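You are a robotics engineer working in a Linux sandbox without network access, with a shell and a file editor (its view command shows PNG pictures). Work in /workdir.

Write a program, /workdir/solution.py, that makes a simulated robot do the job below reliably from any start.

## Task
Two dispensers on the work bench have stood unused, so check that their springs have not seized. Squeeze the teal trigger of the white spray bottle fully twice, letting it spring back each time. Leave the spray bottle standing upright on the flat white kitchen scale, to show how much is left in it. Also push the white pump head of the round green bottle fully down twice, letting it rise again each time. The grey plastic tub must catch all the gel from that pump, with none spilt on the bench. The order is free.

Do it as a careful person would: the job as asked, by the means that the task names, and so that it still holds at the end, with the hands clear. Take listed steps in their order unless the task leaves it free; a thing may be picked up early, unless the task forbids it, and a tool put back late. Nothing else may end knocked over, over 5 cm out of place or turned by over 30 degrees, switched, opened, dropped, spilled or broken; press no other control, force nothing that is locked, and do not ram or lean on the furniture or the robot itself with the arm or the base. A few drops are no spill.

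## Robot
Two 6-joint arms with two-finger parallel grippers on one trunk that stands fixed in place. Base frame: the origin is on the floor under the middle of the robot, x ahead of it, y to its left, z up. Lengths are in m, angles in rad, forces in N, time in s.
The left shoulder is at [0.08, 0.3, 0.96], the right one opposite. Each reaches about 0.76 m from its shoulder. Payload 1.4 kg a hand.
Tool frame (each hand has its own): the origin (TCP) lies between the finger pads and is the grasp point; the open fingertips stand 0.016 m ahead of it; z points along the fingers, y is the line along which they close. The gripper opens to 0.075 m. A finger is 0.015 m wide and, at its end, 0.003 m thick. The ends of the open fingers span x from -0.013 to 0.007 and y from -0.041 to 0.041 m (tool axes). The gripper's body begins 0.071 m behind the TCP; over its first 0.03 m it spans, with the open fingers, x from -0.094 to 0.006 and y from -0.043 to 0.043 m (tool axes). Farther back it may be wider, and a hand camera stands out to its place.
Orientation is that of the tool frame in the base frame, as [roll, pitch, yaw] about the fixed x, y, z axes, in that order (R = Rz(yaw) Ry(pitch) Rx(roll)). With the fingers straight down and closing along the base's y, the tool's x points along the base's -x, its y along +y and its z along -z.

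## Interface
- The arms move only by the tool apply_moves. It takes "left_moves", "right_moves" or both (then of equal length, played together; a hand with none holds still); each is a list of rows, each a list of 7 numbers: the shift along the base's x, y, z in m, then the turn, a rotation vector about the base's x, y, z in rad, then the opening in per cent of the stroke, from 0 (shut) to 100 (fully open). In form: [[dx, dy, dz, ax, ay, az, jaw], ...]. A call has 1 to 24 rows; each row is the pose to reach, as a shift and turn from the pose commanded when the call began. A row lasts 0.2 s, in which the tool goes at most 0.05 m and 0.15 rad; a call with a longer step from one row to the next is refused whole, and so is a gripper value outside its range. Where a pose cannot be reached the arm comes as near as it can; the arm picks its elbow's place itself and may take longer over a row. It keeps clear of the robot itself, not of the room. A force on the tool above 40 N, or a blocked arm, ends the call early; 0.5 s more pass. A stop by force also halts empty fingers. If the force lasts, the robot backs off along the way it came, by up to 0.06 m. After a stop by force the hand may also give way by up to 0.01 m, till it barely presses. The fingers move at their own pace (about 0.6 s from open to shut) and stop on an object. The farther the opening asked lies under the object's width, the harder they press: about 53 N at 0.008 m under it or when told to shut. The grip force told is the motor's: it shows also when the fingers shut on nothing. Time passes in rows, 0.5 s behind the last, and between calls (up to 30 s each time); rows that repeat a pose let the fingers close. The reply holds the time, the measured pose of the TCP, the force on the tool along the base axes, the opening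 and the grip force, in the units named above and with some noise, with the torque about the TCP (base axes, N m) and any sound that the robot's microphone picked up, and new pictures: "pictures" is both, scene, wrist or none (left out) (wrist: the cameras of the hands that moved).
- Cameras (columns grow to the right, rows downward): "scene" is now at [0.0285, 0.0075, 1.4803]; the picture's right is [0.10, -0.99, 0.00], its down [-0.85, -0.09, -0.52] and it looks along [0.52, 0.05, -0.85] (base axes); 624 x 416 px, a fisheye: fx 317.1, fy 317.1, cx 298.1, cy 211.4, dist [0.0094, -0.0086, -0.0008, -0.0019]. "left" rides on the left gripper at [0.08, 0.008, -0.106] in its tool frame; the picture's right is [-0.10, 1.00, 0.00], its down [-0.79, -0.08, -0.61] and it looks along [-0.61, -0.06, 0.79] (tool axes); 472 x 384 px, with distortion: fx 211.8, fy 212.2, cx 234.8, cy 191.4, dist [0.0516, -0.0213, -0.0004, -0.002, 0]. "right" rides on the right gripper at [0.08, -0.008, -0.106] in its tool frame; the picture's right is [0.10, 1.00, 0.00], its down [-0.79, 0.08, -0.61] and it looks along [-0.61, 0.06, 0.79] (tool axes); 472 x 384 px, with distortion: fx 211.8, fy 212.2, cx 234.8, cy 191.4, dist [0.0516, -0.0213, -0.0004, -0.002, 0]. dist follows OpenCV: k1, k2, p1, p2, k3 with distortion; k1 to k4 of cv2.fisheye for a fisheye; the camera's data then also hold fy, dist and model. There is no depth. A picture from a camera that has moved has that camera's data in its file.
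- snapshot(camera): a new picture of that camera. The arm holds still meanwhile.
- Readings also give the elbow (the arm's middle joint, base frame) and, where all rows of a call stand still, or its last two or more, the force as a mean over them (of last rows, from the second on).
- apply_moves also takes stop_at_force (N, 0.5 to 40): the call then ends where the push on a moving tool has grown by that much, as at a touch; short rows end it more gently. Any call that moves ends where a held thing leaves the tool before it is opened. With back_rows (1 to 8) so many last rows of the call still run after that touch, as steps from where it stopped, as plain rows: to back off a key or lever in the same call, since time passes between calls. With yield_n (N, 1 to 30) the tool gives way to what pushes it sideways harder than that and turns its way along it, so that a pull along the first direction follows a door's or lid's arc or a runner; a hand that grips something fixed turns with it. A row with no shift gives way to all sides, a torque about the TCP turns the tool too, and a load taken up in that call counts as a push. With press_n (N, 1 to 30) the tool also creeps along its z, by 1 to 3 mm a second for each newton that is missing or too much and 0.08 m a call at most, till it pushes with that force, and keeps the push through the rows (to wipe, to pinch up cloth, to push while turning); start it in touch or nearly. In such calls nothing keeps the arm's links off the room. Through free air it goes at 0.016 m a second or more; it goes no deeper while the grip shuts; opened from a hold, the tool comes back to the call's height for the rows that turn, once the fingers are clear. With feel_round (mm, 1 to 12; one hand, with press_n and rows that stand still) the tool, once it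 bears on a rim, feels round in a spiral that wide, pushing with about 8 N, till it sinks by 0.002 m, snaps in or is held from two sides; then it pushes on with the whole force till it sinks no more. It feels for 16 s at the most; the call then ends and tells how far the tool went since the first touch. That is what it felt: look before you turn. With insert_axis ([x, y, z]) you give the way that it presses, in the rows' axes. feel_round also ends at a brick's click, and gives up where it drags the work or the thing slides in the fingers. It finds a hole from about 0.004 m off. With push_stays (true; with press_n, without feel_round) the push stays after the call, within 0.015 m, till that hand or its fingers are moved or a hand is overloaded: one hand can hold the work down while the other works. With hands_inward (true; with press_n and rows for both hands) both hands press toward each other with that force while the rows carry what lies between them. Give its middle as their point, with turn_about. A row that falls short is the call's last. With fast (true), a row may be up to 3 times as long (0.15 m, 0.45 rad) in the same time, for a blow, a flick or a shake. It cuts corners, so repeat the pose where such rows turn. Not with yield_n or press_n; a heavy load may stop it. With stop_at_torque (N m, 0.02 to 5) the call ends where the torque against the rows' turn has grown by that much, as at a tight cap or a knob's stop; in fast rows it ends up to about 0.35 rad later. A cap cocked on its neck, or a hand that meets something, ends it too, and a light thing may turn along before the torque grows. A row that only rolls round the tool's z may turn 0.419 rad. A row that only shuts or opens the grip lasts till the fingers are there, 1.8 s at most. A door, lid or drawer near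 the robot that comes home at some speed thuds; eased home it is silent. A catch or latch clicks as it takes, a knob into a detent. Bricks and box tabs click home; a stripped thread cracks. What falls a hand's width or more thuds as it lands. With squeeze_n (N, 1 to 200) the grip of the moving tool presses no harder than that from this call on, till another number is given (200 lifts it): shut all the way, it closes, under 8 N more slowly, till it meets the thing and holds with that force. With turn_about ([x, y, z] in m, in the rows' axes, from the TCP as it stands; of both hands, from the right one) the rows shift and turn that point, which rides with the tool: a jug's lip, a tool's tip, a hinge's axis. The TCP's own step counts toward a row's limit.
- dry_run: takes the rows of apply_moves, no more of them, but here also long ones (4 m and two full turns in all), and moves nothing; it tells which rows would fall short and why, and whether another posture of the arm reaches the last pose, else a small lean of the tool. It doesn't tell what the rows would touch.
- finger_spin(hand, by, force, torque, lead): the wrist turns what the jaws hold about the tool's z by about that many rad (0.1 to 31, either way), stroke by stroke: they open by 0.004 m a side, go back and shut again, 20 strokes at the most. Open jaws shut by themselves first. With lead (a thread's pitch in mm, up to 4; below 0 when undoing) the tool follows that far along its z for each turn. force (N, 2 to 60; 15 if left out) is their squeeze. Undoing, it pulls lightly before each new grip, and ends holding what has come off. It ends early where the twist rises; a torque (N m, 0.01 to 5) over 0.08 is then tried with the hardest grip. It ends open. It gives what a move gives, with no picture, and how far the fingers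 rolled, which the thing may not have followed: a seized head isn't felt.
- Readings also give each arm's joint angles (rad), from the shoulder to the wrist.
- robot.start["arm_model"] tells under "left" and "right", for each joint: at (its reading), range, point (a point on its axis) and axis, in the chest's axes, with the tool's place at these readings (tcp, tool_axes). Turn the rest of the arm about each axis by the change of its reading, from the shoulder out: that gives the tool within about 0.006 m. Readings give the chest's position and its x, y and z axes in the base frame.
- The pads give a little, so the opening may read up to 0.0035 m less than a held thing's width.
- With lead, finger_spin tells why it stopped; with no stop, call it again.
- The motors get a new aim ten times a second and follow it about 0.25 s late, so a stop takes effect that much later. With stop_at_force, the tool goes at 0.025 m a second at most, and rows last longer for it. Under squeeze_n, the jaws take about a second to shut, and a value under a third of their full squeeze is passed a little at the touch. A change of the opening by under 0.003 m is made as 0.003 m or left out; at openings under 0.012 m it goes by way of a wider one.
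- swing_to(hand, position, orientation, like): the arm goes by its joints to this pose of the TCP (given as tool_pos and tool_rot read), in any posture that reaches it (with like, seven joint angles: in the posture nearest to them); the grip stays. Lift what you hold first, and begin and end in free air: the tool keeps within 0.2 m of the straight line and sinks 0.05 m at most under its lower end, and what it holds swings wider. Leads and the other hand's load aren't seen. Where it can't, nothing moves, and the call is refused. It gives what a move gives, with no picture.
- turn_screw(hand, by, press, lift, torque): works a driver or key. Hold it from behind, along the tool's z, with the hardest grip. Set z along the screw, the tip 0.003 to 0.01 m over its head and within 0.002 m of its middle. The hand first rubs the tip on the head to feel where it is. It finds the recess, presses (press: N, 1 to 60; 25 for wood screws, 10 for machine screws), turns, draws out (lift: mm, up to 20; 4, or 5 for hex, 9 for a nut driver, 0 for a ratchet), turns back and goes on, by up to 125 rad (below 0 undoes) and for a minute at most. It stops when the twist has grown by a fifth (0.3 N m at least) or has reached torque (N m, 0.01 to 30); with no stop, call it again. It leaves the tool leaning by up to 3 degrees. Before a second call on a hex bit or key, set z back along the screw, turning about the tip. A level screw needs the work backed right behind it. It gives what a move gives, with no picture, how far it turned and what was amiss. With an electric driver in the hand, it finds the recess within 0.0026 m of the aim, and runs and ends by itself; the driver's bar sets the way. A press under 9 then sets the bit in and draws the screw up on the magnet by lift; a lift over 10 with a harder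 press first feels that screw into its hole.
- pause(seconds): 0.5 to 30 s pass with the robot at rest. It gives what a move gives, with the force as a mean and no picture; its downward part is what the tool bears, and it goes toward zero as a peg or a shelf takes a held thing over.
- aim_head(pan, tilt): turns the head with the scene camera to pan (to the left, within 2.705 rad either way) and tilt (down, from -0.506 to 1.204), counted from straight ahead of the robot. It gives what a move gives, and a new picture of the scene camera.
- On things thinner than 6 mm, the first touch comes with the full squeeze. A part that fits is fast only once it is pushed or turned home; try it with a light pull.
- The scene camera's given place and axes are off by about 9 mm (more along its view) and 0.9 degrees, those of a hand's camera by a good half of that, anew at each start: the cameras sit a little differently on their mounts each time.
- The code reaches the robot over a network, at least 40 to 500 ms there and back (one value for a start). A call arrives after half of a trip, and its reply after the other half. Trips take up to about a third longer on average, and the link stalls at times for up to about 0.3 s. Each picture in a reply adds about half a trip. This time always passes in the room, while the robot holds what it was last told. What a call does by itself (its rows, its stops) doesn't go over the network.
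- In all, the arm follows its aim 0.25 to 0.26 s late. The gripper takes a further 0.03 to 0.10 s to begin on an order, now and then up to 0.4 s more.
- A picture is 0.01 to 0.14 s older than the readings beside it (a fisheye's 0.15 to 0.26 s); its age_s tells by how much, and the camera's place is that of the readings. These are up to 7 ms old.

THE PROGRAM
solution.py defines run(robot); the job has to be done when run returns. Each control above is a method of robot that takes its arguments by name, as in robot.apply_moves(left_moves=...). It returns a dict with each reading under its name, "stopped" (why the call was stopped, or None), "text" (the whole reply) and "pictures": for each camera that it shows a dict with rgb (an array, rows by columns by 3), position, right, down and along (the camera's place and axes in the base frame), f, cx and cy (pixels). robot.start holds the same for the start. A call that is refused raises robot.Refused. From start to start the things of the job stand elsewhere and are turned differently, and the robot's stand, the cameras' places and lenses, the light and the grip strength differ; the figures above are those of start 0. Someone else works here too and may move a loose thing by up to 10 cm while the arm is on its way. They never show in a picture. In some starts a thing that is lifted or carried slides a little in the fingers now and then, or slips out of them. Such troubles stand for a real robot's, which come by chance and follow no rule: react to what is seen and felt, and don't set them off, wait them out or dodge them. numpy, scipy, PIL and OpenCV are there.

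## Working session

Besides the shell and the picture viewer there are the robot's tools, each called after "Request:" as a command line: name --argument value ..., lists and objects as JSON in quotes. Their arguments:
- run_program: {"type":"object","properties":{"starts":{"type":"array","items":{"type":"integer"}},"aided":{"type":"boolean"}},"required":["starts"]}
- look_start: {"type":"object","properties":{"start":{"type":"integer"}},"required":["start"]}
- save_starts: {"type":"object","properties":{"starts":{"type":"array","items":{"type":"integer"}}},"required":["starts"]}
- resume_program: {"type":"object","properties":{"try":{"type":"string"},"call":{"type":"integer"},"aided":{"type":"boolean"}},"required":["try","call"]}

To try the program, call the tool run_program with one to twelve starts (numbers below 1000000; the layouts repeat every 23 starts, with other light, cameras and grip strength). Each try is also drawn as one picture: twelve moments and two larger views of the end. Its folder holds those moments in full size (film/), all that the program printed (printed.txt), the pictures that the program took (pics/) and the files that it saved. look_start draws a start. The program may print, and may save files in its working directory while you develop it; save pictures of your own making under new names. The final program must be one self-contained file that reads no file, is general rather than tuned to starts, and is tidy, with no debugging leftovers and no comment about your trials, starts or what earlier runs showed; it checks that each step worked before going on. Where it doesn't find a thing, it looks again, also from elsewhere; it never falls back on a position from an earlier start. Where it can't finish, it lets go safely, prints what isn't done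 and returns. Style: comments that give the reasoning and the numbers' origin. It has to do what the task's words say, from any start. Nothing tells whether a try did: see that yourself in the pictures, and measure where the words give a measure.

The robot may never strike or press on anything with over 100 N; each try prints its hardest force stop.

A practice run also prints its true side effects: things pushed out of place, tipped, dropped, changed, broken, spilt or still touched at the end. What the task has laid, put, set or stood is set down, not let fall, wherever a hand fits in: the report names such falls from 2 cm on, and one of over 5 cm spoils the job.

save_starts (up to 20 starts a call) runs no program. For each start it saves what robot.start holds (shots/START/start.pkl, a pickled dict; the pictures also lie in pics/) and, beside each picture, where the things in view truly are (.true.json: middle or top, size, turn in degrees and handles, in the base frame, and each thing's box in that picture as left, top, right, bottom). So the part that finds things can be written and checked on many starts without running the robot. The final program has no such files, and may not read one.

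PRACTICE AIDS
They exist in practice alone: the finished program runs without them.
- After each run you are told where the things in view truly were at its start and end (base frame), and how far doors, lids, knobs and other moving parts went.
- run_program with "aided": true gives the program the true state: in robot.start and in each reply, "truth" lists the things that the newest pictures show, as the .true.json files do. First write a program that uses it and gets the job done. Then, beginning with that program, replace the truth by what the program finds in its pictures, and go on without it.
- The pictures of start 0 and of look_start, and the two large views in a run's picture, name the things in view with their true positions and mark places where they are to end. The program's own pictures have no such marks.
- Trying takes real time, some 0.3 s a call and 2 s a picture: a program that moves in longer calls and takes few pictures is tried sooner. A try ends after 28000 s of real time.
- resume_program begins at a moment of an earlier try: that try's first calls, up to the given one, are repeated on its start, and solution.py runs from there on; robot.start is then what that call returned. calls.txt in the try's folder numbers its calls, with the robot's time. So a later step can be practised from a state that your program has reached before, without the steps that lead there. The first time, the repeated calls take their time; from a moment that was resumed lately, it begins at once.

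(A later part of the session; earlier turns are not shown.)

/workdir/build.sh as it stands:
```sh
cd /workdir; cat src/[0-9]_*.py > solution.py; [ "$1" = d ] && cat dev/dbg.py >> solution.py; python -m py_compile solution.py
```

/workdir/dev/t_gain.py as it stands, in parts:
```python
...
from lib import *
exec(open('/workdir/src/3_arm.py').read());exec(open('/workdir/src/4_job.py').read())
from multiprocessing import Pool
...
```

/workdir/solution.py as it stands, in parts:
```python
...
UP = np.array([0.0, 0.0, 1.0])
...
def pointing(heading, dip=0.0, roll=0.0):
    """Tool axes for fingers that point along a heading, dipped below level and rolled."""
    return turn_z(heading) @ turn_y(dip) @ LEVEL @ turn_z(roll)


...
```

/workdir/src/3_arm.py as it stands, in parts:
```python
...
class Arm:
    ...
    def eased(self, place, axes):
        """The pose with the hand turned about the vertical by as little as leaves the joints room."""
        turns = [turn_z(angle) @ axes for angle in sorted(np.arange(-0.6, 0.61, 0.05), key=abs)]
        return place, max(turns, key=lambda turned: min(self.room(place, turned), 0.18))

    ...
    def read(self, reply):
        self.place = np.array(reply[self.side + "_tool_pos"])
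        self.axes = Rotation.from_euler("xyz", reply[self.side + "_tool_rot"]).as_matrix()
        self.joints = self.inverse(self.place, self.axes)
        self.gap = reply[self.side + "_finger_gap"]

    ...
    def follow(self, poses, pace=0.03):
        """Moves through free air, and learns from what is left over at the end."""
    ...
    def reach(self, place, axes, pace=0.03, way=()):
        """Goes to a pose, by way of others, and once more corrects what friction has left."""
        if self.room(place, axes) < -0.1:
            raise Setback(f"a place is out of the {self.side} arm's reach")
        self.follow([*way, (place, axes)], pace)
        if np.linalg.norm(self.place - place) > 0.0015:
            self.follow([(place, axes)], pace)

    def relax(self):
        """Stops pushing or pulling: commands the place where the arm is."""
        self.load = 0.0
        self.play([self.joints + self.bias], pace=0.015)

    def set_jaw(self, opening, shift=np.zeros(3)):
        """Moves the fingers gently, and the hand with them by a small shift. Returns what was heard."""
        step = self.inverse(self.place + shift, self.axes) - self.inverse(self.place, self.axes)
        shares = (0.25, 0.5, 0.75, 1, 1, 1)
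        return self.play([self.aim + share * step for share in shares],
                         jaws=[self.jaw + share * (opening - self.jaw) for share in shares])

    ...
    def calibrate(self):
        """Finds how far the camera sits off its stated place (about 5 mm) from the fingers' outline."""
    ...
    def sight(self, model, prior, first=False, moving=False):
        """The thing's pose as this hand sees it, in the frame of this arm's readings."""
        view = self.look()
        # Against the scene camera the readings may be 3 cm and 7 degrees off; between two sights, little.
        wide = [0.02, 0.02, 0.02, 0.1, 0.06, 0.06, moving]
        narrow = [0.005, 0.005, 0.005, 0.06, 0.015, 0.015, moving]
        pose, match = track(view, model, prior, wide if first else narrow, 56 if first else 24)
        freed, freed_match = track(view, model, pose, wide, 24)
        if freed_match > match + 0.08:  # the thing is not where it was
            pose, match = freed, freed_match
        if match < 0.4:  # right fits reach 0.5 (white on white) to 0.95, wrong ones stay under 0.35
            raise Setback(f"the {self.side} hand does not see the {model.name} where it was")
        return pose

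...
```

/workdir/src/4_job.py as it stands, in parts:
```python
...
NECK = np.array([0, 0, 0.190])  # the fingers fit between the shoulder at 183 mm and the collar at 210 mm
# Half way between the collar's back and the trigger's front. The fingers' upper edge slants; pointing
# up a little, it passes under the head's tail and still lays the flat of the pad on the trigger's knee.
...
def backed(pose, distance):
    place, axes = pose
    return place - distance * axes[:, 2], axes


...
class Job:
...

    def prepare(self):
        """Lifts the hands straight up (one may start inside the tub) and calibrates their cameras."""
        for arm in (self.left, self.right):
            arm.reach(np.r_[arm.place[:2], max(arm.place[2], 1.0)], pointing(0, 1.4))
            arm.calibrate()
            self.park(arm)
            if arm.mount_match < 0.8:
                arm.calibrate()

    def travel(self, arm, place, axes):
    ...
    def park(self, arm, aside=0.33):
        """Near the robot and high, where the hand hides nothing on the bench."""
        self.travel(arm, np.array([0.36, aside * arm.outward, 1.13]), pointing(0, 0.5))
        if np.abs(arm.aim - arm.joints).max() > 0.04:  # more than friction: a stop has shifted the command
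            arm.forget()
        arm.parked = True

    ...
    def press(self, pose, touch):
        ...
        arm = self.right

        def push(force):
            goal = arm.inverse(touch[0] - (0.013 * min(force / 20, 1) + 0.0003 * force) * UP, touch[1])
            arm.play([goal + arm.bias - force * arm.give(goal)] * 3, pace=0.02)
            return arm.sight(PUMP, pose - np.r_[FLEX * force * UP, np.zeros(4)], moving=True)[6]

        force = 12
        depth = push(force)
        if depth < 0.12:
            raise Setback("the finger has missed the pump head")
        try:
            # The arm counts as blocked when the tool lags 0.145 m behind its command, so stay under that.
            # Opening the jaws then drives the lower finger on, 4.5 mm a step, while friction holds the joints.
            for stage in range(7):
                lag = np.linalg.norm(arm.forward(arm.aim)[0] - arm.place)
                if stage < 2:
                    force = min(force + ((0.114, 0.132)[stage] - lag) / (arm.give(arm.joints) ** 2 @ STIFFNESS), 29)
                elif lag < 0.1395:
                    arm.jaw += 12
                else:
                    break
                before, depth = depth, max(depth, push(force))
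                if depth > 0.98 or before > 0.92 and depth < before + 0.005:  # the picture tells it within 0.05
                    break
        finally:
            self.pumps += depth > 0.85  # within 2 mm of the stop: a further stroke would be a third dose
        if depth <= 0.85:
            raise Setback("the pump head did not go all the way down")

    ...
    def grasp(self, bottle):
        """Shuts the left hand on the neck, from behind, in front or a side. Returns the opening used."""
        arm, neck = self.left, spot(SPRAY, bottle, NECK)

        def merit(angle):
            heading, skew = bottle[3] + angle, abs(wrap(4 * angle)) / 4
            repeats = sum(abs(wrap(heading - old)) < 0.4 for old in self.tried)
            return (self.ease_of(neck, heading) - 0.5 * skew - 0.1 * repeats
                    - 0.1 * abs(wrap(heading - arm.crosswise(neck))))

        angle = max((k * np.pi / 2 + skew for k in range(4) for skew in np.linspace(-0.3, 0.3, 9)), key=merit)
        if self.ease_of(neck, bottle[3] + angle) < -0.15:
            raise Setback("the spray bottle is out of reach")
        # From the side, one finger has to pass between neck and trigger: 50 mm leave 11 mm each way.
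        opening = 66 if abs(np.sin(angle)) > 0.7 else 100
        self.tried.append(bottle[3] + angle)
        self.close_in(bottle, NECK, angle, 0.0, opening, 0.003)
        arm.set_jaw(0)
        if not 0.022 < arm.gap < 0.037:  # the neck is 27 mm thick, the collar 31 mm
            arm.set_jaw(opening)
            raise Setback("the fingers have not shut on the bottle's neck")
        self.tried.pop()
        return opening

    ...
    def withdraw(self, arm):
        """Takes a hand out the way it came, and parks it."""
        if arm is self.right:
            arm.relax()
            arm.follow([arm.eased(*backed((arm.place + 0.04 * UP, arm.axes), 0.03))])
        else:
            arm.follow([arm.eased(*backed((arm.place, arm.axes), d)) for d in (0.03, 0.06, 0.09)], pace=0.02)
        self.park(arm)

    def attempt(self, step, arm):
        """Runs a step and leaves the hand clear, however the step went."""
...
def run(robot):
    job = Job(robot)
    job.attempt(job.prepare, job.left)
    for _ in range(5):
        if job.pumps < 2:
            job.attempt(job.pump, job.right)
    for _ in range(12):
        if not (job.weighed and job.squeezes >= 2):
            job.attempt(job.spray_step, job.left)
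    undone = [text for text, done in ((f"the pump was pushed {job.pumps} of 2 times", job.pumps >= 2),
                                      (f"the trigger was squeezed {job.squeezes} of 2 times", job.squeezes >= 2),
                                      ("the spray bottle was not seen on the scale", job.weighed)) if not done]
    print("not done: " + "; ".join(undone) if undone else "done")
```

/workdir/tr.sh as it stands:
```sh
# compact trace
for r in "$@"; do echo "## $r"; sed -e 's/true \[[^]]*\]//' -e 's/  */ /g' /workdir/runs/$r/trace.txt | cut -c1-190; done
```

Request:
run_program --starts '[57,71,72,73,74,75,76,77]' --aided true

```text
start 57: the program ran to its end; ended at 178 s after 131 calls; force stops 0; side effects: none; picture: runs/028_start57/film.png
truly, at the start (base frame, m): spray bottle trigger middle [0.485, 0.066, 1.085], turned to -0.0 degrees (shut 0.0, open 20.0); spray bottle middle [0.483, 0.103, 0.995], turned 92.0 degrees; kitchen scale pan top [0.598, 0.26, 0.878], turned -90.0 degrees; stain gel pump middle [0.642, -0.15, 1.038], slid to -0.0 (shut 0.0, open 0.013); kitchen scale middle [0.58, 0.26, 0.869], turned -90.0 degrees; drip tub middle [0.62, -0.2, 0.91], turned 90.0 degrees; stain gel pump bottle middle [0.62, -0.15, 0.934], turned 90.0 degrees; sponge middle [0.75, 0.32, 0.876]; face cloth middle [0.58, 0.679, 0.863], its own corners [[0.671, 0.572, 0.863], [0.688, 0.768, 0.863], [0.492, 0.783, 0.863], [0.472, 0.59, 0.864]], 100% lying open
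truly, at the end (base frame, m): spray bottle trigger middle [0.568, 0.249, 1.103], turned to -0.0 degrees (shut 0.0, open 20.0); spray bottle middle [0.601, 0.263, 1.013], turned 23.0 degrees; stain gel pump middle [0.642, -0.15, 1.038], slid to -0.0 (shut 0.0, open 0.013); kitchen scale middle [0.58, 0.26, 0.869], turned -90.0 degrees; stain gel pump bottle middle [0.62, -0.15, 0.934], turned 90.0 degrees; drip tub middle [0.62, -0.2, 0.91], turned 90.0 degrees
truly, parts that move: spray bottle trigger turns from 0 (shut) to 20 (open) degrees: -0 at the start, -0 to 20 on the way, -0 at the end; stain gel pump slides from 0 (shut) to 13 (open) mm: -0 at the start, -0 to 13 on the way, -0 at the end; kitchen scale tare button slides from 0 (shut) to 2 (open) mm: -0 at the start, -0 to -0 on the way, -0 at the end; bobble remover switch turns from 0 (shut) to 50 (open) degrees: -0 at the start, -0 to -0 on the way, -0 at the end
done

start 71: the program ran to its end; ended at 172 s after 112 calls; force stops 0; side effects: none; picture: runs/028_start71/film.png
truly, at the start (base frame, m): spray bottle trigger middle [0.6, 0.067, 1.085], turned to -0.0 degrees (shut 0.0, open 20.0); spray bottle middle [0.582, 0.099, 0.995], turned 119.0 degrees; kitchen scale pan top [0.498, 0.26, 0.878], turned -90.0 degrees; stain gel pump middle [0.542, -0.15, 1.038], slid to -0.0 (shut 0.0, open 0.013); drip tub middle [0.52, -0.2, 0.91], turned 90.0 degrees; kitchen scale middle [0.48, 0.26, 0.869], turned -90.0 degrees; stain gel pump bottle middle [0.52, -0.15, 0.934], turned 90.0 degrees; sponge middle [0.65, 0.32, 0.876]; rubber stamp middle [0.67, -0.56, 0.899], turned -90.0 degrees; face cloth middle [0.48, 0.679, 0.863], its own corners [[0.571, 0.572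, 0.863], [0.588, 0.768, 0.863], [0.392, 0.783, 0.863], [0.372, 0.59, 0.864]], 100% lying open; knitted wool mat middle [0.828, -0.228, 0.863], its own corners [[0.919, -0.325, 0.863], [0.911, -0.128, 0.863], [0.742, -0.133, 0.863], [0.75, -0.33, 0.863]], 100% lying open; button blank dish middle [0.81, -0.44, 0.867], turned -90.0 degrees
truly, at the end (base frame, m): spray bottle trigger middle [0.517, 0.226, 1.103], turned to -0.0 degrees (shut 0.0, open 20.0); spray bottle middle [0.497, 0.256, 1.013], turned 124.0 degrees; kitchen scale pan top [0.498, 0.26, 0.878], turned -90.0 degrees; stain gel pump middle [0.542, -0.15, 1.038], slid to -0.0 (shut 0.0, open 0.013); kitchen scale middle [0.48, 0.26, 0.869], turned -90.0 degrees; stain gel pump bottle middle [0.52, -0.15, 0.934], turned 90.0 degrees; drip tub middle [0.52, -0.2, 0.91], turned 90.0 degrees; sponge middle [0.65, 0.32, 0.876]; docket pad middle [0.67, -0.42, 0.864], turned -90.0 degrees
truly, parts that move: spray bottle trigger turns from 0 (shut) to 20 (open) degrees: -0 at the start, -0 to 20 on the way, -0 at the end; stain gel pump slides from 0 (shut) to 13 (open) mm: -0 at the start, -0 to 13 on the way, -0 at the end; kitchen scale tare button slides from 0 (shut) to 2 (open) mm: -0 at the start, -0 to -0 on the way, -0 at the end; bobble remover switch turns from 0 (shut) to 50 (open) degrees: -0 at the start, -0 to -0 on the way, -0 at the end; soap mill pusher lid turns from 0 (shut) to 100 (open) degrees: -0 at the start, -0 to -0 on the way, -0 at the end
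done

start 72: the program ran to its end; ended at 177 s after 122 calls; force stops 0; side effects: none; picture: runs/028_start72/film.png
truly, at the start (base frame, m): spray bottle trigger middle [0.506, 0.109, 1.085], turned to -0.0 degrees (shut 0.0, open 20.0); spray bottle middle [0.47, 0.119, 0.995], turned 163.0 degrees; kitchen scale pan top [0.548, 0.26, 0.878], turned -90.0 degrees; stain gel pump middle [0.592, -0.15, 1.038], slid to -0.0 (shut 0.0, open 0.013); kitchen scale tare button middle [0.444, 0.205, 0.879], slid to -0.0 (shut 0.0, open 0.002); kitchen scale middle [0.53, 0.26, 0.869], turned -90.0 degrees; drip tub middle [0.57, -0.2, 0.91], turned 90.0 degrees; sponge middle [0.7, 0.32, 0.876]; stain gel pump bottle middle [0.57, -0.15, 0.934], turned 90.0 degrees; soap end middle [0.73, 0.13, 0.867], turned 60.0 degrees; face cloth middle [0.53, 0.679, 0.863], its own corners [[0.621, 0.572, 0.863], [0.638, 0.768, 0.863], [0.442, 0.783, 0.863], [0.422, 0.59, 0.864]], 100% lying open; enamel bowl middle [0.82, 0.23, 0.888], turned 90.0 degrees; docket pad middle [0.72, -0.42, 0.864], turned -90.0 degrees; soap end middle [0.76, 0.06, 0.863], turned 110.0 degrees; dosing cup middle [0.82, 0.4, 0.898], turned -90.0 degrees
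truly, at the end (base frame, m): spray bottle trigger middle [0.562, 0.229, 1.103], turned to -0.0 degrees (shut 0.0, open 20.0); spray bottle middle [0.546, 0.262, 1.013], turned 117.0 degrees; kitchen scale pan top [0.548, 0.26, 0.878], turned -90.0 degrees; stain gel pump middle [0.592, -0.15, 1.038], slid to -0.0 (shut 0.0, open 0.013); kitchen scale middle [0.53, 0.26, 0.869], turned -90.0 degrees; stain gel pump bottle middle [0.57, -0.15, 0.934], turned 90.0 degrees; drip tub middle [0.57, -0.2, 0.91], turned 90.0 degrees; sponge middle [0.7, 0.32, 0.876]
truly, parts that move: spray bottle trigger turns from 0 (shut) to 20 (open) degrees: -0 at the start, -0 to 20 on the way, -0 at the end; stain gel pump slides from 0 (shut) to 13 (open) mm: -0 at the start, -0 to 13 on the way, -0 at the end; kitchen scale tare button slides from 0 (shut) to 2 (open) mm: -0 at the start, -0 to -0 on the way, -0 at the end; bobble remover switch turns from 0 (shut) to 50 (open) degrees: -0 at the start, -0 to -0 on the way, -0 at the end
done

start 73: the program ran to its end; ended at 154 s after 134 calls; force stops 0; side effects: none; picture: runs/028_start73/film.png
truly, at the start (base frame, m): spray bottle trigger middle [0.552, 0.019, 1.085], turned to -0.0 degrees (shut 0.0, open 20.0); spray bottle middle [0.532, 0.05, 0.995], turned 123.0 degrees; kitchen scale pan top [0.598, 0.21, 0.878], turned -90.0 degrees; stain gel pump middle [0.642, -0.2, 1.038], slid to -0.0 (shut 0.0, open 0.013); kitchen scale middle [0.58, 0.21, 0.869], turned -90.0 degrees; drip tub middle [0.62, -0.25, 0.91], turned 90.0 degrees; stain gel pump bottle middle [0.62, -0.2, 0.934], turned 90.0 degrees; sponge middle [0.75, 0.27, 0.876]; face cloth middle [0.58, 0.629, 0.863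], its own corners [[0.671, 0.522, 0.863], [0.688, 0.718, 0.863], [0.492, 0.733, 0.863], [0.472, 0.54, 0.864]], 100% lying open; soap end middle [0.78, 0.08, 0.867], turned 60.0 degrees
truly, at the end (base frame, m): spray bottle trigger middle [0.621, 0.18, 1.103], turned to -0.0 degrees (shut 0.0, open 20.0); spray bottle middle [0.604, 0.212, 1.013], turned 118.0 degrees; kitchen scale pan top [0.598, 0.21, 0.878], turned -90.0 degrees; stain gel pump middle [0.642, -0.2, 1.038], slid to -0.0 (shut 0.0, open 0.013); kitchen scale middle [0.58, 0.21, 0.869], turned -90.0 degrees; stain gel pump bottle middle [0.62, -0.2, 0.934], turned 90.0 degrees; drip tub middle [0.62, -0.25, 0.91], turned 90.0 degrees
truly, parts that move: spray bottle trigger turns from 0 (shut) to 20 (open) degrees: -0 at the start, -0 to 20 on the way, -0 at the end; stain gel pump slides from 0 (shut) to 13 (open) mm: -0 at the start, -0 to 12.9 on the way, -0 at the end; kitchen scale tare button slides from 0 (shut) to 2 (open) mm: -0 at the start, -0 to -0 on the way, -0 at the end; bobble remover switch turns from 0 (shut) to 50 (open) degrees: -0 at the start, -0 to -0 on the way, -0 at the end
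done

start 74: the program ran to its end; ended at 158 s after 118 calls; force stops 0; side effects: none; picture: runs/028_start74/film.png
truly, at the start (base frame, m): spray bottle trigger middle [0.451, -0.029, 1.085], turned to -0.0 degrees (shut 0.0, open 20.0); spray bottle middle [0.448, 0.008, 0.995], turned 95.0 degrees; kitchen scale pan top [0.548, 0.21, 0.878], turned -90.0 degrees; stain gel pump middle [0.592, -0.2, 1.038], slid to -0.0 (shut 0.0, open 0.013); kitchen scale tare button middle [0.444, 0.155, 0.879], slid to -0.0 (shut 0.0, open 0.002); kitchen scale middle [0.53, 0.21, 0.869], turned -90.0 degrees; drip tub middle [0.57, -0.25, 0.91], turned 90.0 degrees; stain gel pump bottle middle [0.57, -0.2, 0.934], turned 90.0 degrees; sponge middle [0.7, 0.27, 0.876]; face cloth middle [0.53, 0.629, 0.863], its own corners [[0.621, 0.522, 0.863], [0.638, 0.718, 0.863], [0.442, 0.733, 0.863], [0.422, 0.54, 0.864]], 100% lying open; soap end middle [0.73, 0.08, 0.867], turned 60.0 degrees; dosing cup middle [0.82, 0.35, 0.898], turned -90.0 degrees; enamel bowl middle [0.82, 0.18, 0.888], turned 90.0 degrees; stirring paddle middle [0.72, 0.6, 0.865], turned 110.0 degrees; docket pad middle [0.72, -0.47, 0.864], turned -90.0 degrees
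truly, at the end (base frame, m): spray bottle trigger middle [0.56, 0.177, 1.103], turned to -0.0 degrees (shut 0.0, open 20.0); spray bottle middle [0.546, 0.211, 1.013], turned 113.0 degrees; kitchen scale pan top [0.548, 0.21, 0.878], turned -90.0 degrees; stain gel pump middle [0.592, -0.2, 1.038], slid to -0.0 (shut 0.0, open 0.013); kitchen scale middle [0.53, 0.21, 0.869], turned -90.0 degrees; stain gel pump bottle middle [0.57, -0.2, 0.934], turned 90.0 degrees; drip tub middle [0.57, -0.25, 0.91], turned 90.0 degrees; sponge middle [0.7, 0.27, 0.876]; face cloth middle [0.53, 0.629, 0.863], its own corners [[0.621, 0.522, 0.863], [0.638, 0.718, 0.863], [0.442, 0.733, 0.863], [0.422, 0.54, 0.864]], 100% lying open
truly, parts that move: spray bottle trigger turns from 0 (shut) to 20 (open) degrees: -0 at the start, -0 to 20 on the way, -0 at the end; stain gel pump slides from 0 (shut) to 13 (open) mm: -0 at the start, -0 to 13 on the way, -0 at the end; kitchen scale tare button slides from 0 (shut) to 2 (open) mm: -0 at the start, -0 to -0 on the way, -0 at the end; bobble remover switch turns from 0 (shut) to 50 (open) degrees: -0 at the start, -0 to -0 on the way, -0 at the end
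done

start 75: the program ran to its end; ended at 165 s after 132 calls; force stops 0; side effects: none; picture: runs/028_start75/film.png
truly, at the start (base frame, m): spray bottle trigger middle [0.55, 0.01, 1.085], turned to -0.0 degrees (shut 0.0, open 20.0); spray bottle middle [0.563, 0.045, 0.995], turned 69.0 degrees; kitchen scale pan top [0.548, 0.26, 0.878], turned -90.0 degrees; stain gel pump middle [0.592, -0.15, 1.038], slid to -0.0 (shut 0.0, open 0.013); kitchen scale middle [0.53, 0.26, 0.869], turned -90.0 degrees; drip tub middle [0.57, -0.2, 0.91], turned 90.0 degrees; sponge middle [0.7, 0.32, 0.876]; stain gel pump bottle middle [0.57, -0.15, 0.934], turned 90.0 degrees; soap end middle [0.73, 0.13, 0.867], turned 60.0 degrees; enamel bowl middle [0.82, 0.23, 0.888], turned 90.0 degrees; docket pad middle [0.72, -0.42, 0.864], turned -90.0 degrees; dosing cup middle [0.82, 0.4, 0.898], turned -90.0 degrees
truly, at the end (base frame, m): spray bottle trigger middle [0.509, 0.234, 1.103], turned to -0.0 degrees (shut 0.0, open 20.0); spray bottle middle [0.541, 0.253, 1.013], turned 30.0 degrees; stain gel pump middle [0.592, -0.15, 1.038], slid to -0.0 (shut 0.0, open 0.013); kitchen scale middle [0.53, 0.26, 0.869], turned -90.0 degrees; stain gel pump bottle middle [0.57, -0.15, 0.934], turned 90.0 degrees; drip tub middle [0.57, -0.2, 0.91], turned 90.0 degrees; sponge middle [0.7, 0.32, 0.876]
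truly, parts that move: spray bottle trigger turns from 0 (shut) to 20 (open) degrees: -0 at the start, -0 to 20 on the way, -0 at the end; stain gel pump slides from 0 (shut) to 13 (open) mm: -0 at the start, -0 to 13 on the way, -0 at the end; kitchen scale tare button slides from 0 (shut) to 2 (open) mm: -0 at the start, -0 to -0 on the way, -0 at the end; bobble remover switch turns from 0 (shut) to 50 (open) degrees: -0 at the start, -0 to -0 on the way, -0 at the end
done

start 76: the program ran to its end; ended at 161 s after 134 calls; force stops 0; side effects: none; picture: runs/028_start76/film.png
truly, at the start (base frame, m): spray bottle middle [0.533, 0.075, 0.995], turned 175.0 degrees; stain gel pump middle [0.592, -0.1, 1.038], slid to -0.0 (shut 0.0, open 0.013); kitchen scale tare button middle [0.444, 0.255, 0.879], slid to -0.0 (shut 0.0, open 0.002); kitchen scale middle [0.53, 0.31, 0.869], turned -90.0 degrees; drip tub middle [0.57, -0.15, 0.91], turned 90.0 degrees; sponge middle [0.7, 0.37, 0.876]; stain gel pump bottle middle [0.57, -0.1, 0.934], turned 90.0 degrees; soap end middle [0.73, 0.18, 0.867], turned 60.0 degrees; docket pad middle [0.72, -0.37, 0.864], turned -90.0 degrees; enamel bowl middle [0.82, 0.28, 0.888], turned 90.0 degrees; dosing cup middle [0.82, 0.45, 0.898], turned -90.0 degrees
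truly, at the end (base frame, m): spray bottle trigger middle [0.563, 0.278, 1.103], turned to -0.0 degrees (shut 0.0, open 20.0); spray bottle middle [0.542, 0.308, 1.013], turned 125.0 degrees; kitchen scale pan top [0.548, 0.31, 0.878], turned -90.0 degrees; stain gel pump middle [0.592, -0.1, 1.038], slid to -0.0 (shut 0.0, open 0.013); kitchen scale middle [0.53, 0.31, 0.869], turned -90.0 degrees; drip tub middle [0.57, -0.15, 0.91], turned 90.0 degrees; stain gel pump bottle middle [0.57, -0.1, 0.934], turned 90.0 degrees; sponge middle [0.7, 0.37, 0.876]
truly, parts that move: stain gel pump slides from 0 (shut) to 13 (open) mm: -0 at the start, -0 to 12.9 on the way, -0 at the end; kitchen scale tare button slides from 0 (shut) to 2 (open) mm: -0 at the start, -0 to -0 on the way, -0 at the end; spray bottle trigger turns from 0 (shut) to 20 (open) degrees: -0 at the start, -0 to 20 on the way, -0 at the end; bobble remover switch turns from 0 (shut) to 50 (open) degrees: -0 at the start, -0 to -0 on the way, -0 at the end
done

start 77: the program ran to its end; ended at 158 s after 134 calls; force stops 0; side effects: none; picture: runs/028_start77/film.png
truly, at the start (base frame, m): spray bottle trigger middle [0.657, 0.065, 1.085], turned to -0.0 degrees (shut 0.0, open 20.0); spray bottle middle [0.634, 0.093, 0.995], turned 130.0 degrees; kitchen scale pan top [0.548, 0.26, 0.878], turned -90.0 degrees; stain gel pump middle [0.592, -0.15, 1.038], slid to -0.0 (shut 0.0, open 0.013); kitchen scale middle [0.53, 0.26, 0.869], turned -90.0 degrees; drip tub middle [0.57, -0.2, 0.91], turned 90.0 degrees; sponge middle [0.7, 0.32, 0.876]; stain gel pump bottle middle [0.57, -0.15, 0.934], turned 90.0 degrees; face cloth middle [0.53, 0.679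, 0.863], its own corners [[0.621, 0.572, 0.863], [0.638, 0.768, 0.863], [0.442, 0.783, 0.863], [0.422, 0.59, 0.864]], 100% lying open; enamel bowl middle [0.82, 0.23, 0.888], turned 90.0 degrees; docket pad middle [0.72, -0.42, 0.864], turned -90.0 degrees; dosing cup middle [0.82, 0.4, 0.898], turned -90.0 degrees
truly, at the end (base frame, m): spray bottle trigger middle [0.564, 0.225, 1.103], turned to -0.0 degrees (shut 0.0, open 20.0); spray bottle middle [0.545, 0.256, 1.013], turned 121.0 degrees; kitchen scale pan top [0.548, 0.26, 0.878], turned -90.0 degrees; stain gel pump middle [0.592, -0.15, 1.038], slid to -0.0 (shut 0.0, open 0.013); kitchen scale middle [0.53, 0.26, 0.869], turned -90.0 degrees; stain gel pump bottle middle [0.57, -0.15, 0.934], turned 90.0 degrees; drip tub middle [0.57, -0.2, 0.91], turned 90.0 degrees; sponge middle [0.7, 0.32, 0.876]
truly, parts that move: spray bottle trigger turns from 0 (shut) to 20 (open) degrees: -0 at the start, -0 to 20 on the way, -0 at the end; stain gel pump slides from 0 (shut) to 13 (open) mm: -0 at the start, -0 to 13 on the way, -0 at the end; kitchen scale tare button slides from 0 (shut) to 2 (open) mm: -0 at the start, -0 to -0 on the way, -0 at the end; bobble remover switch turns from 0 (shut) to 50 (open) degrees: -0 at the start, -0 to -0 on the way, -0 at the end; soap mill pusher lid turns from 0 (shut) to 100 (open) degrees: -0 at the start, -0 to -0 on the way, -0 at the end
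done
```

```bash
cd /workdir && python sum.py 028 | cut -c1-330; sh tr.sh 028_start73 | sed -n 5,48p
```

```text
028_start57 calls 131 low {'pump': 0.86, 'spray': 0.5} | done
  pump 0.81/0.83@114 0.93/0.98@130 0.93/1.00@135 | 0.78/0.82@115 0.91/0.95@131 0.94/1.00@133 0.93/1.00@137 |
   [-136 -163 0 ] in(90,3) gap30.4 
   !! scale MISSING
 L8.8 s2.4 L7.7 s-1.9 L7.8 
   !! spray MISSING
 s0.0 L7.8 s-2.3 L7.8 s-0.9 DOWN[ 8 4 17 ] [1 2 0 ] in(90,-54) gap52.2 click gap51.5 click [ 2 3 -0 ]
028_start71 calls 112 low {'pump': 0.87, 'spray': 0.75} | done
  pump 0.99/1.00@109 | 0.99/1.00@109 |
   [ 56 -164 0 ] in(0,-62) gap30.2 L8.7 s5.3 L8.6 s-1.0 L8.6 s-0.5 L8.6 s-0.8 L8.6 s0.0 DOWN[ 6 2 17 ] [ 3 2 -0 ] in(90,39) gap52.0 click gap52.0 click [ 1 2 -0 ]
028_start72 calls 122 low {'pump': 0.8, 'spray': 0.66} | done
  pump 0.97/1.00@111 0.96/1.00@128 | 0.97/1.00@111 0.97/1.00@130 |
   [-100 -148 0 ] in(0,-17) gap32.2 L8.8 s1.7 L7.8 s-1.1 L8.0 s-0.8 L8.2 s-1.6 L7.9 s0.1 DOWN[ 7 1 19 ] [ 5 2 -0 ] in(90,38) gap52.5 click gap52.5 click [3 9 0 ]
028_start73 calls 134 low {'pump': 0.87, 'spray': 0.61} | done
  pump 0.78/0.82@114 0.83/0.87@131 0.90/0.95@135 0.91/0.96@139 0.94/0.99@142 | 0.77/0.80@115 0.83/0.86@131 0.88/0.93@134 0.91/0.96@137 0.93/0.99@141 |
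   [ -91 -160 0 ] in(0,-57) gap30.4 L8.9 s4.7 L8.8 s0.8 L6.8 s-2.5 L7.1 s0.4 L7.8 s-0.1 DOWN[ 5 5 15 ] [4 4 0 ] in(90,30) gap50.2 click gap52.4 click [ 6 5 -0 ]
028_start74 calls 118 low {'pump': 0.88, 'spray': 0.64} | done
  pump 0.97/1.00@113 0.95/1.00@128 | 0.97/1.00@114 0.95/1.00@128 |
   [-120 -202 0 ] in(4,-81) gap30.8 
   !! scale MISSING
 L8.6 s4.5 L8.6 s-1.8 L8.7 s-1.1 L8.6 s-1.7 L8.3 s-1.3 L8.0 s-1.4 DOWN[ 5 4 19 ] [-1 1 0 ] in(90,28) gap52.4 click gap52.1 click [-1 5 0 ]
028_start75 calls 132 low {'pump': 0.85, 'spray': 0.56} | done
  pump 0.97/1.00@113 0.94/1.00@130 | 0.97/1.00@112 0.95/1.00@131 |
   [ -9 -215 0 ] in(90,-19) gap30.6 L8.0 s6.4 L8.0 s1.8 L8.1 s1.3 L7.8 s1.3 L7.9 s-0.2 DOWN[ 7 -4 15 ] [-3 -7 -0 ] in(90,-55) gap51.5 click gap52.2 click [-8 -7 -0 ]
028_start76 calls 134 low {'pump': 0.89, 'spray': 0.48} | done
  pump 0.75/0.79@114 0.87/0.88@130 0.89/0.94@133 0.90/0.95@135 0.90/0.97@137 0.92/0.99@140 | 0.72/0.78@114 0.84/0.90@129 0.95/0.94@133 0.90/0.95@135 |
   [ -39 -238 -0 ] in(0,-5) gap31.2 L9.2 s3.9 L8.9 s-0.2 L8.6 s0.4 L8.6 s-0.2 L8.5 s-1.3 L8.6 s0.4 DOWN[ 5 1 15 ] [-5 -1 0 ] in(90,42) gap51.0 click gap50.6 click [-6 1 0 ]
028_start77 calls 134 low {'pump': 0.89, 'spray': 0.7} | done
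  pump 0.89/0.90@112 0.96/1.00@128 0.95/1.00@132 | 0.89/0.91@112 0.97/1.00@129 0.95/1.00@132 |
   [ 59 -168 -0 ] in(0,-49) gap32.2 L7.8 s4.2 L7.9 s0.1 L8.1 s-0.6 L7.4 s-1.4 L8.4 s1.5 DOWN[ 4 2 15 ] [-2 0 -0 ] in(90,36) gap51.2 click gap52.2 click [-1 -0 0 ]
 7 8.7 mount right [-6.8 -3.3 -0.9] [1.]
 10 14.2 scene [-0.84 -0.8 ] 
 pump yaw 0 tilt 0 | off [1 9 1 1 2 1] trav 0.00/-0.00 
 tub yaw 0 tilt 0 | off [ -1 8 5 -2 0 -16] trav 0.00/0.00
 13 21.4 sight pump [0.91 0.91] yaw 0 tilt 0 | off [ 2 1 -5 -27 6 67] trav 0.00/-0.00 tcp [-28.7 -28.7 262.9] gap 0.0 lag 0.006
 16 23.7 sight pump [0.89 0.88] yaw 0 tilt 0 | off [ 5 2 -3 -27 5 68] trav 0.01/-0.00 tcp [ -3.9 -0.8 213.9] gap 0.0 lag 0.006
 17 23.7 scene [0.82 0.84] 
 pump yaw 0 tilt 0 | off [1 9 1 8 2 2] trav 0.00/-0.00 
 tub yaw 0 tilt 0 | off [ -1 7 4 -5 -6 -28] trav 0.00/0.00
 17 23.7 over tub 0.033
 19 26.4 sight pump [0.89 0.9 ] yaw 0 tilt 0 | off [ 7 1 -6 -24 6 67] trav 0.52/0.53 tcp [ -1.4 -0.6 183. ] gap 0.0 lag 0.076
 21 28.4 sight pump [0.86 0.88] yaw 0 tilt 0 | off [ 6 1 -8 -27 9 71] trav 0.78/0.82 tcp [ -0.8 -0.5 179.5] gap 0.0 lag 0.114
 23 29.9 sight pump [0.86 0.92] yaw 0 tilt 0 | off [ 5 1 -10 -27 10 74] trav 0.83/0.87 tcp [ -0.4 -0.4 178.6] gap 0.0 lag 0.131
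 25 32.0 sight pump [0.85 0.88] yaw 0 tilt 0 | off [ 5 1 -11 -28 12 73] trav 0.90/0.95 tcp [ -0.3 0.1 182.6] gap 7.7 lag 0.135
 27 33.8 sight pump [0.84 0.9 ] yaw 0 tilt 0 | off [ 5 1 -10 -32 9 73] trav 0.91/0.96 tcp [ -0.3 -0. 186.4] gap 15.5 lag 0.139
 29 35.6 sight pump [0.85 0.91] yaw 0 tilt 0 | off [ 5 0 -11 -30 10 74] trav 0.94/0.99 tcp [ -0.4 0.5 190.2] gap 24.2 lag 0.142
 33 39.9 sight pump [0.92 0.92] yaw 0 tilt 0 | off [ 5 2 -2 -27 3 67] trav 0.00/-0.00 tcp [ -0.8 -1.8 208. ] gap 0.0 lag 0.010
 36 41.8 sight pump [0.91 0.91] yaw 0 tilt 0 | off [ 4 3 -3 -27 3 67] trav 0.01/-0.00 tcp [ -2.9 -1.4 213.7] gap 0.0 lag 0.005
 37 41.8 scene [0.82 0.86] 
 pump yaw 0 tilt 0 | off [0 9 1 9 6 1] trav 0.00/-0.00 
 tub yaw 0 tilt 0 | off [ 0 6 2 -7 -7 -34] trav 0.00/0.00
 37 41.8 over tub 0.031
 39 44.5 sight pump [0.87 0.88] yaw 0 tilt 0 | off [ 6 3 -6 -28 4 68] trav 0.46/0.47 tcp [ -1.2 -1.4 183.7] gap 0.0 lag 0.069
 41 46.5 sight pump [0.86 0.87] yaw 0 tilt 0 | off [ 6 3 -8 -25 7 70] trav 0.77/0.80 tcp [ -0.6 -1.2 179.5] gap 0.0 lag 0.115
 43 48.1 sight pump [0.87 0.89] yaw 0 tilt 0 | off [ 6 3 -9 -28 8 72] trav 0.83/0.86 tcp [ -0.2 -1.1 178.6] gap 0.0 lag 0.131
 45 49.9 sight pump [0.92 0.93] yaw 0 tilt 0 | off [ 5 3 -10 -31 11 72] trav 0.88/0.93 tcp [ 0.1 -0.4 182.8] gap 7.7 lag 0.134
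 47 51.7 sight pump [0.86 0.91] yaw 0 tilt 0 | off [ 5 3 -11 -34 8 72] trav 0.91/0.96 tcp [ -0. -0.5 186.4] gap 15.5 lag 0.137
 49 53.5 sight pump [0.88 0.93] yaw 0 tilt 0 | off [ 5 3 -11 -31 10 73] trav 0.93/0.99 tcp [ -0.1 -0.1 190.3] gap 24.5 lag 0.141
 53 58.1 sight pump [0.92 0.92] yaw 0 tilt 0 | off [ 4 4 -2 -22 2 66] trav 0.02/-0.00 tcp [ -1.9 -1.6 212.9] gap 0.0 lag 0.011
 56 60.1 sight pump [0.87 0.86] yaw 0 tilt 0 | off [ 4 4 -2 -22 3 67] trav 0.01/-0.00 tcp [ -2.9 0.1 214.3] gap 0.0 lag 0.011
 56 60.1 == pump returned
 62 68.5 scene [-0.98 -1. ] 
 spray yaw -57 tilt 0 | off [-4 10 0 5 4 -6] trav 0.00/-0.00 
 scale yaw 0 tilt 0 | off [ 0 8 2 2 0 -8] trav 0.00/0.00
 62 68.5 foot on pan [ -69. -157. -20.] lean [4. 3.]
 62 68.5 ranged h 18 yaw -57 tilt 0 | off [-27 7 20 5 4 -6] trav 0.00/-0.00 on pan [ -91. -160. 0.] 0.0
 65 76.1 sight spray [0.84 0.83] yaw -57 tilt 0 | off [ -6 4 4 -11 16 -36] trav 0.00/-0.00 tcp [-124.5 6.9 217.3] gap 75.0 
 68 79.0 sight spray [0.78 0.79] yaw -57 tilt 0 | off [ -6 3 5 11 16 -35] trav 0.00/-0.00 tcp [-73.7 1.3 197.7] gap 75.0 
 71 81.6 sight spray [0.78 0.76] yaw -57 tilt 0 | off [ -6 4 5 -1 9 -30] trav 0.00/-0.00 tcp [-36.9 0. 192.3] gap 75.0 
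 73 82.8 sight spray [0.79 0.77] yaw -57 tilt 0 | off [ -7 4 4 1 9 -30] trav 0.00/-0.00 tcp [-38.6 0.2 190.3] gap 75.0 
 76 85.2 sight spray [0.68 0.66] yaw -57 tilt 0 | off [ -7 1 4 -8 3 -32] trav 0.00/-0.00 tcp [ -0.4 3. 190.1] gap 75.0 
 79 87.3 sight spray [0.61 0.55] yaw -57 tilt 0 | off [ -7 1 4 -8 1 -31] trav 0.00/-0.00 tcp [ 1.7 0.9 189.5] gap 75.0 
 79 87.3 closed in: angle 0 heading -57 joints [-0.28 0.29 2.02 -0.76 -0.72 0.01]
 80 90.2 jaw 0 gap 30.4 
```

```bash
cd /workdir && python - <<'E'
def sub(f,a,b):
    s=open(f).read();assert s.count(a)==1,(f,a,s.count(a));open(f,'w').write(s.replace(a,b))
J='src/4_job.py'
sub(J,'''        depth = push(force)
        if depth < 0.12:''','''        depths = [push(force)]
        if depths[0] < 0.12:''')
sub(J,'''                before, depth = depth, max(depth, push(force))
                if depth > 0.98 or before > 0.92 and depth < before + 0.005:  # the picture tells it within 0.05
                    break
        finally:
            self.pumps += depth > 0.85  # within 2 mm of the stop: a further stroke would be a third dose
        if depth <= 0.85:
''','''                depths.append(push(force))
                if 0.92 < depths[-1] < depths[-2] + 0.005:  # at the stop, where the picture reads 0.93 to 1
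                    break
        finally:
            self.pumps += max(depths) > 0.8  # the dose is out: a further stroke would be one too many
        if max(depths) <= 0.8:
''')
E
for d in runs/02[2-8]*; do echo -n "${d#runs/}: "; grep "closed in" $d/trace.txt | sed -e 's/.*angle \(\S*\) heading \(\S*\).*/(\1,\2)/' | tr '\n' ' '; echo; done | paste - - | cut -c1-200
```

```text
022_start24: (0,-9) (90,37) 	022_start25: (0,-62) (90,38) 
022_start26: (0,-16) (90,42) 	022_start27: (0,-55) (90,29) 
022_start28: (0,-84) (90,31) 	022_start29: (90,-21) (90,-57) (90,-21) (94,-52) 
023_start26: (0,-16) (90,37) 	023_start29: (90,-21) (94,-51) (90,-52) 
024_start30: (0,-4) (90,44) 	024_start31: (0,-49) (90,36) 
024_start32: (0,-45) (90,28) 	024_start33: (90,-52) (90,-61) 
024_start34: (90,3) (90,-55) 	024_start35: (180,-42) (-90,36) 
025_start46: (90,-51) (90,-58) 	025_start47: (0,-7) (90,34) 
025_start48: (0,-61) (90,41) (90,-5) 	025_start49: (0,-17) (90,34) 
025_start50: (0,-57) (0,-70) (0,-76) (90,33) 	025_start51: (0,-84) (90,34) 
025_start52: (90,-21) (90,-57) 	025_start53: (0,-4) (90,42) 
026_start51: (0,-84) (90,34) 	026_start54: (0,-49) (90,34) 
026_start55: (0,-44) (90,25) 	026_start56: (90,-52) (90,-60) 
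026_start57: (90,5) (90,-53) 	026_start58: (180,-44) (-90,37) 
026_start69: (90,-51) (90,-55) 	026_start70: (0,-8) (4,-79) (90,29) 
027_start57: 	028_start57: (90,3) (90,-54) 
028_start71: (0,-62) (90,39) 	028_start72: (0,-17) (90,38) 
028_start73: (0,-57) (90,30) 	028_start74: (4,-81) (90,28) 
028_start75: (90,-19) (90,-55) 	028_start76: (0,-5) (90,42) 
028_start77: (0,-49) (90,36) 	grep: runs/027_start57/trace.txt: No such file or directory
```

```bash
cd /workdir && python - <<'E'
def sub(f,a,b):
    s=open(f).read();assert s.count(a)==1,(f,a,s.count(a));open(f,'w').write(s.replace(a,b))
A,J='src/3_arm.py','src/4_job.py'
sub(J,'''    def prepare(self):
        """Lifts the hands straight up (one may start inside the tub) and calibrates their cameras."""
        for arm in (self.left, self.right):
            arm.reach(np.r_[arm.place[:2], max(arm.place[2], 1.0)], pointing(0, 1.4))
            arm.calibrate()
            self.park(arm)
            if arm.mount_match < 0.8:
                arm.calibrate()
''','''    def prepare(self, arm):
        """Lifts a hand straight up (it may hang inside the tub) and calibrates its camera."""
        arm.reach(np.r_[arm.place[:2], max(arm.place[2], 1.0)], pointing(0, 1.4))
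        arm.calibrate()
        self.park(arm)
        if arm.mount_match < 0.8:  # a dark background hides the black fingers; here it is another one
            arm.calibrate()
''')
sub(J,'''    job.attempt(job.prepare, job.left)
''','''    for arm in (job.left, job.right):
        job.attempt(lambda: job.prepare(arm), arm)
''')
sub(J,'''        """Takes a hand out the way it came, and parks it."""
        if arm is self.right:
            arm.relax()
            arm.follow([arm.eased(*backed((arm.place + 0.04 * UP, arm.axes), 0.03))])
        else:
''','''        """Takes a hand out the way it came, and parks it."""
        if arm is self.right:
            arm.relax()
            arm.follow([arm.eased(*backed((arm.place + 0.05 * UP, arm.axes), 0.03))])
        else:
            if arm.jaw == 0:  # a stop has left it holding the bottle
                arm.relax()
                arm.set_jaw(NARROW)
''')
sub(J,'''        # From the side, one finger has to pass between neck and trigger: 50 mm leave 11 mm each way.
        opening = 66 if abs''','''        opening = NARROW if abs''')
sub(J,'''# Half way between the collar's back''','''NARROW = 66  # % open: from the side, a finger then passes between neck and trigger with 11 mm each way
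# Half way between the collar's back''')
sub(J,'''  # at the stop, where the picture reads 0.93 to 1''','''  # within the picture's 1 mm of the stop, and no deeper''')
sub(A,'''  # right fits reach 0.5 (white on white) to 0.95, wrong ones stay under 0.35''','''  # white on white, about half of the outline still shows''')
E
sh build.sh && python -m pyflakes solution.py 2>&1 | head; awk 'length>125{print FILENAME": "FNR": "length}' solution.py; grep -n -i -E "trial|start|earlier|debug|truth" solution.py
```

```text
python3.13: No module named pyflakes
334:    starts = [prior] + [slide(view, model, np.r_[prior[:6], travel], radius)[0] for travel in travels]
335:    return max((refine(view, model, start, prior, spread) for start in starts), key=lambda fit: fit[1])
348:    trials = []
355:            trials.append(slide(view, model, pose, 4))
356:    trials.sort(key=lambda trial: -trial[1])
359:    fits = [refine(view, model, pose, np.r_[pose[:2], height, pose[3:]], spread) for pose, _ in trials[:6]]
365:# Links and joint ranges as in robot.start["arm_model"]: swing, shoulder, elbow, wrist bend, yaw, roll.
386:        self.read(robot.start)
388:        view = View(robot.start["pictures"][side])
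```

```bash
cd /workdir && sed -i -e 's/\btrials\b/guesses/g' -e 's/\btrial\b/guess/g' -e 's/    starts = \[prior\]/    guesses = [prior]/' -e 's/refine(view, model, start, prior, spread) for start in starts/refine(view, model, guess, prior, spread) for guess in guesses/' src/2_vision.py && sh build.sh && grep -n "guess" solution.py | cut -c1-150; md5sum solution.py
```

```text
334:    guesses = [prior] + [slide(view, model, np.r_[prior[:6], travel], radius)[0] for travel in travels]
335:    return max((refine(view, model, guess, prior, spread) for guess in guesses), key=lambda fit: fit[1])
348:    guesses = []
355:            guesses.append(slide(view, model, pose, 4))
356:    guesses.sort(key=lambda guess: -guess[1])
359:    fits = [refine(view, model, pose, np.r_[pose[:2], height, pose[3:]], spread) for pose, _ in guesses[:6]]
869:        weight = 7.0  # a first guess; the arm's sag tells the rest
330d0efa24ce2ded9c67863000a6dca8  solution.py
```

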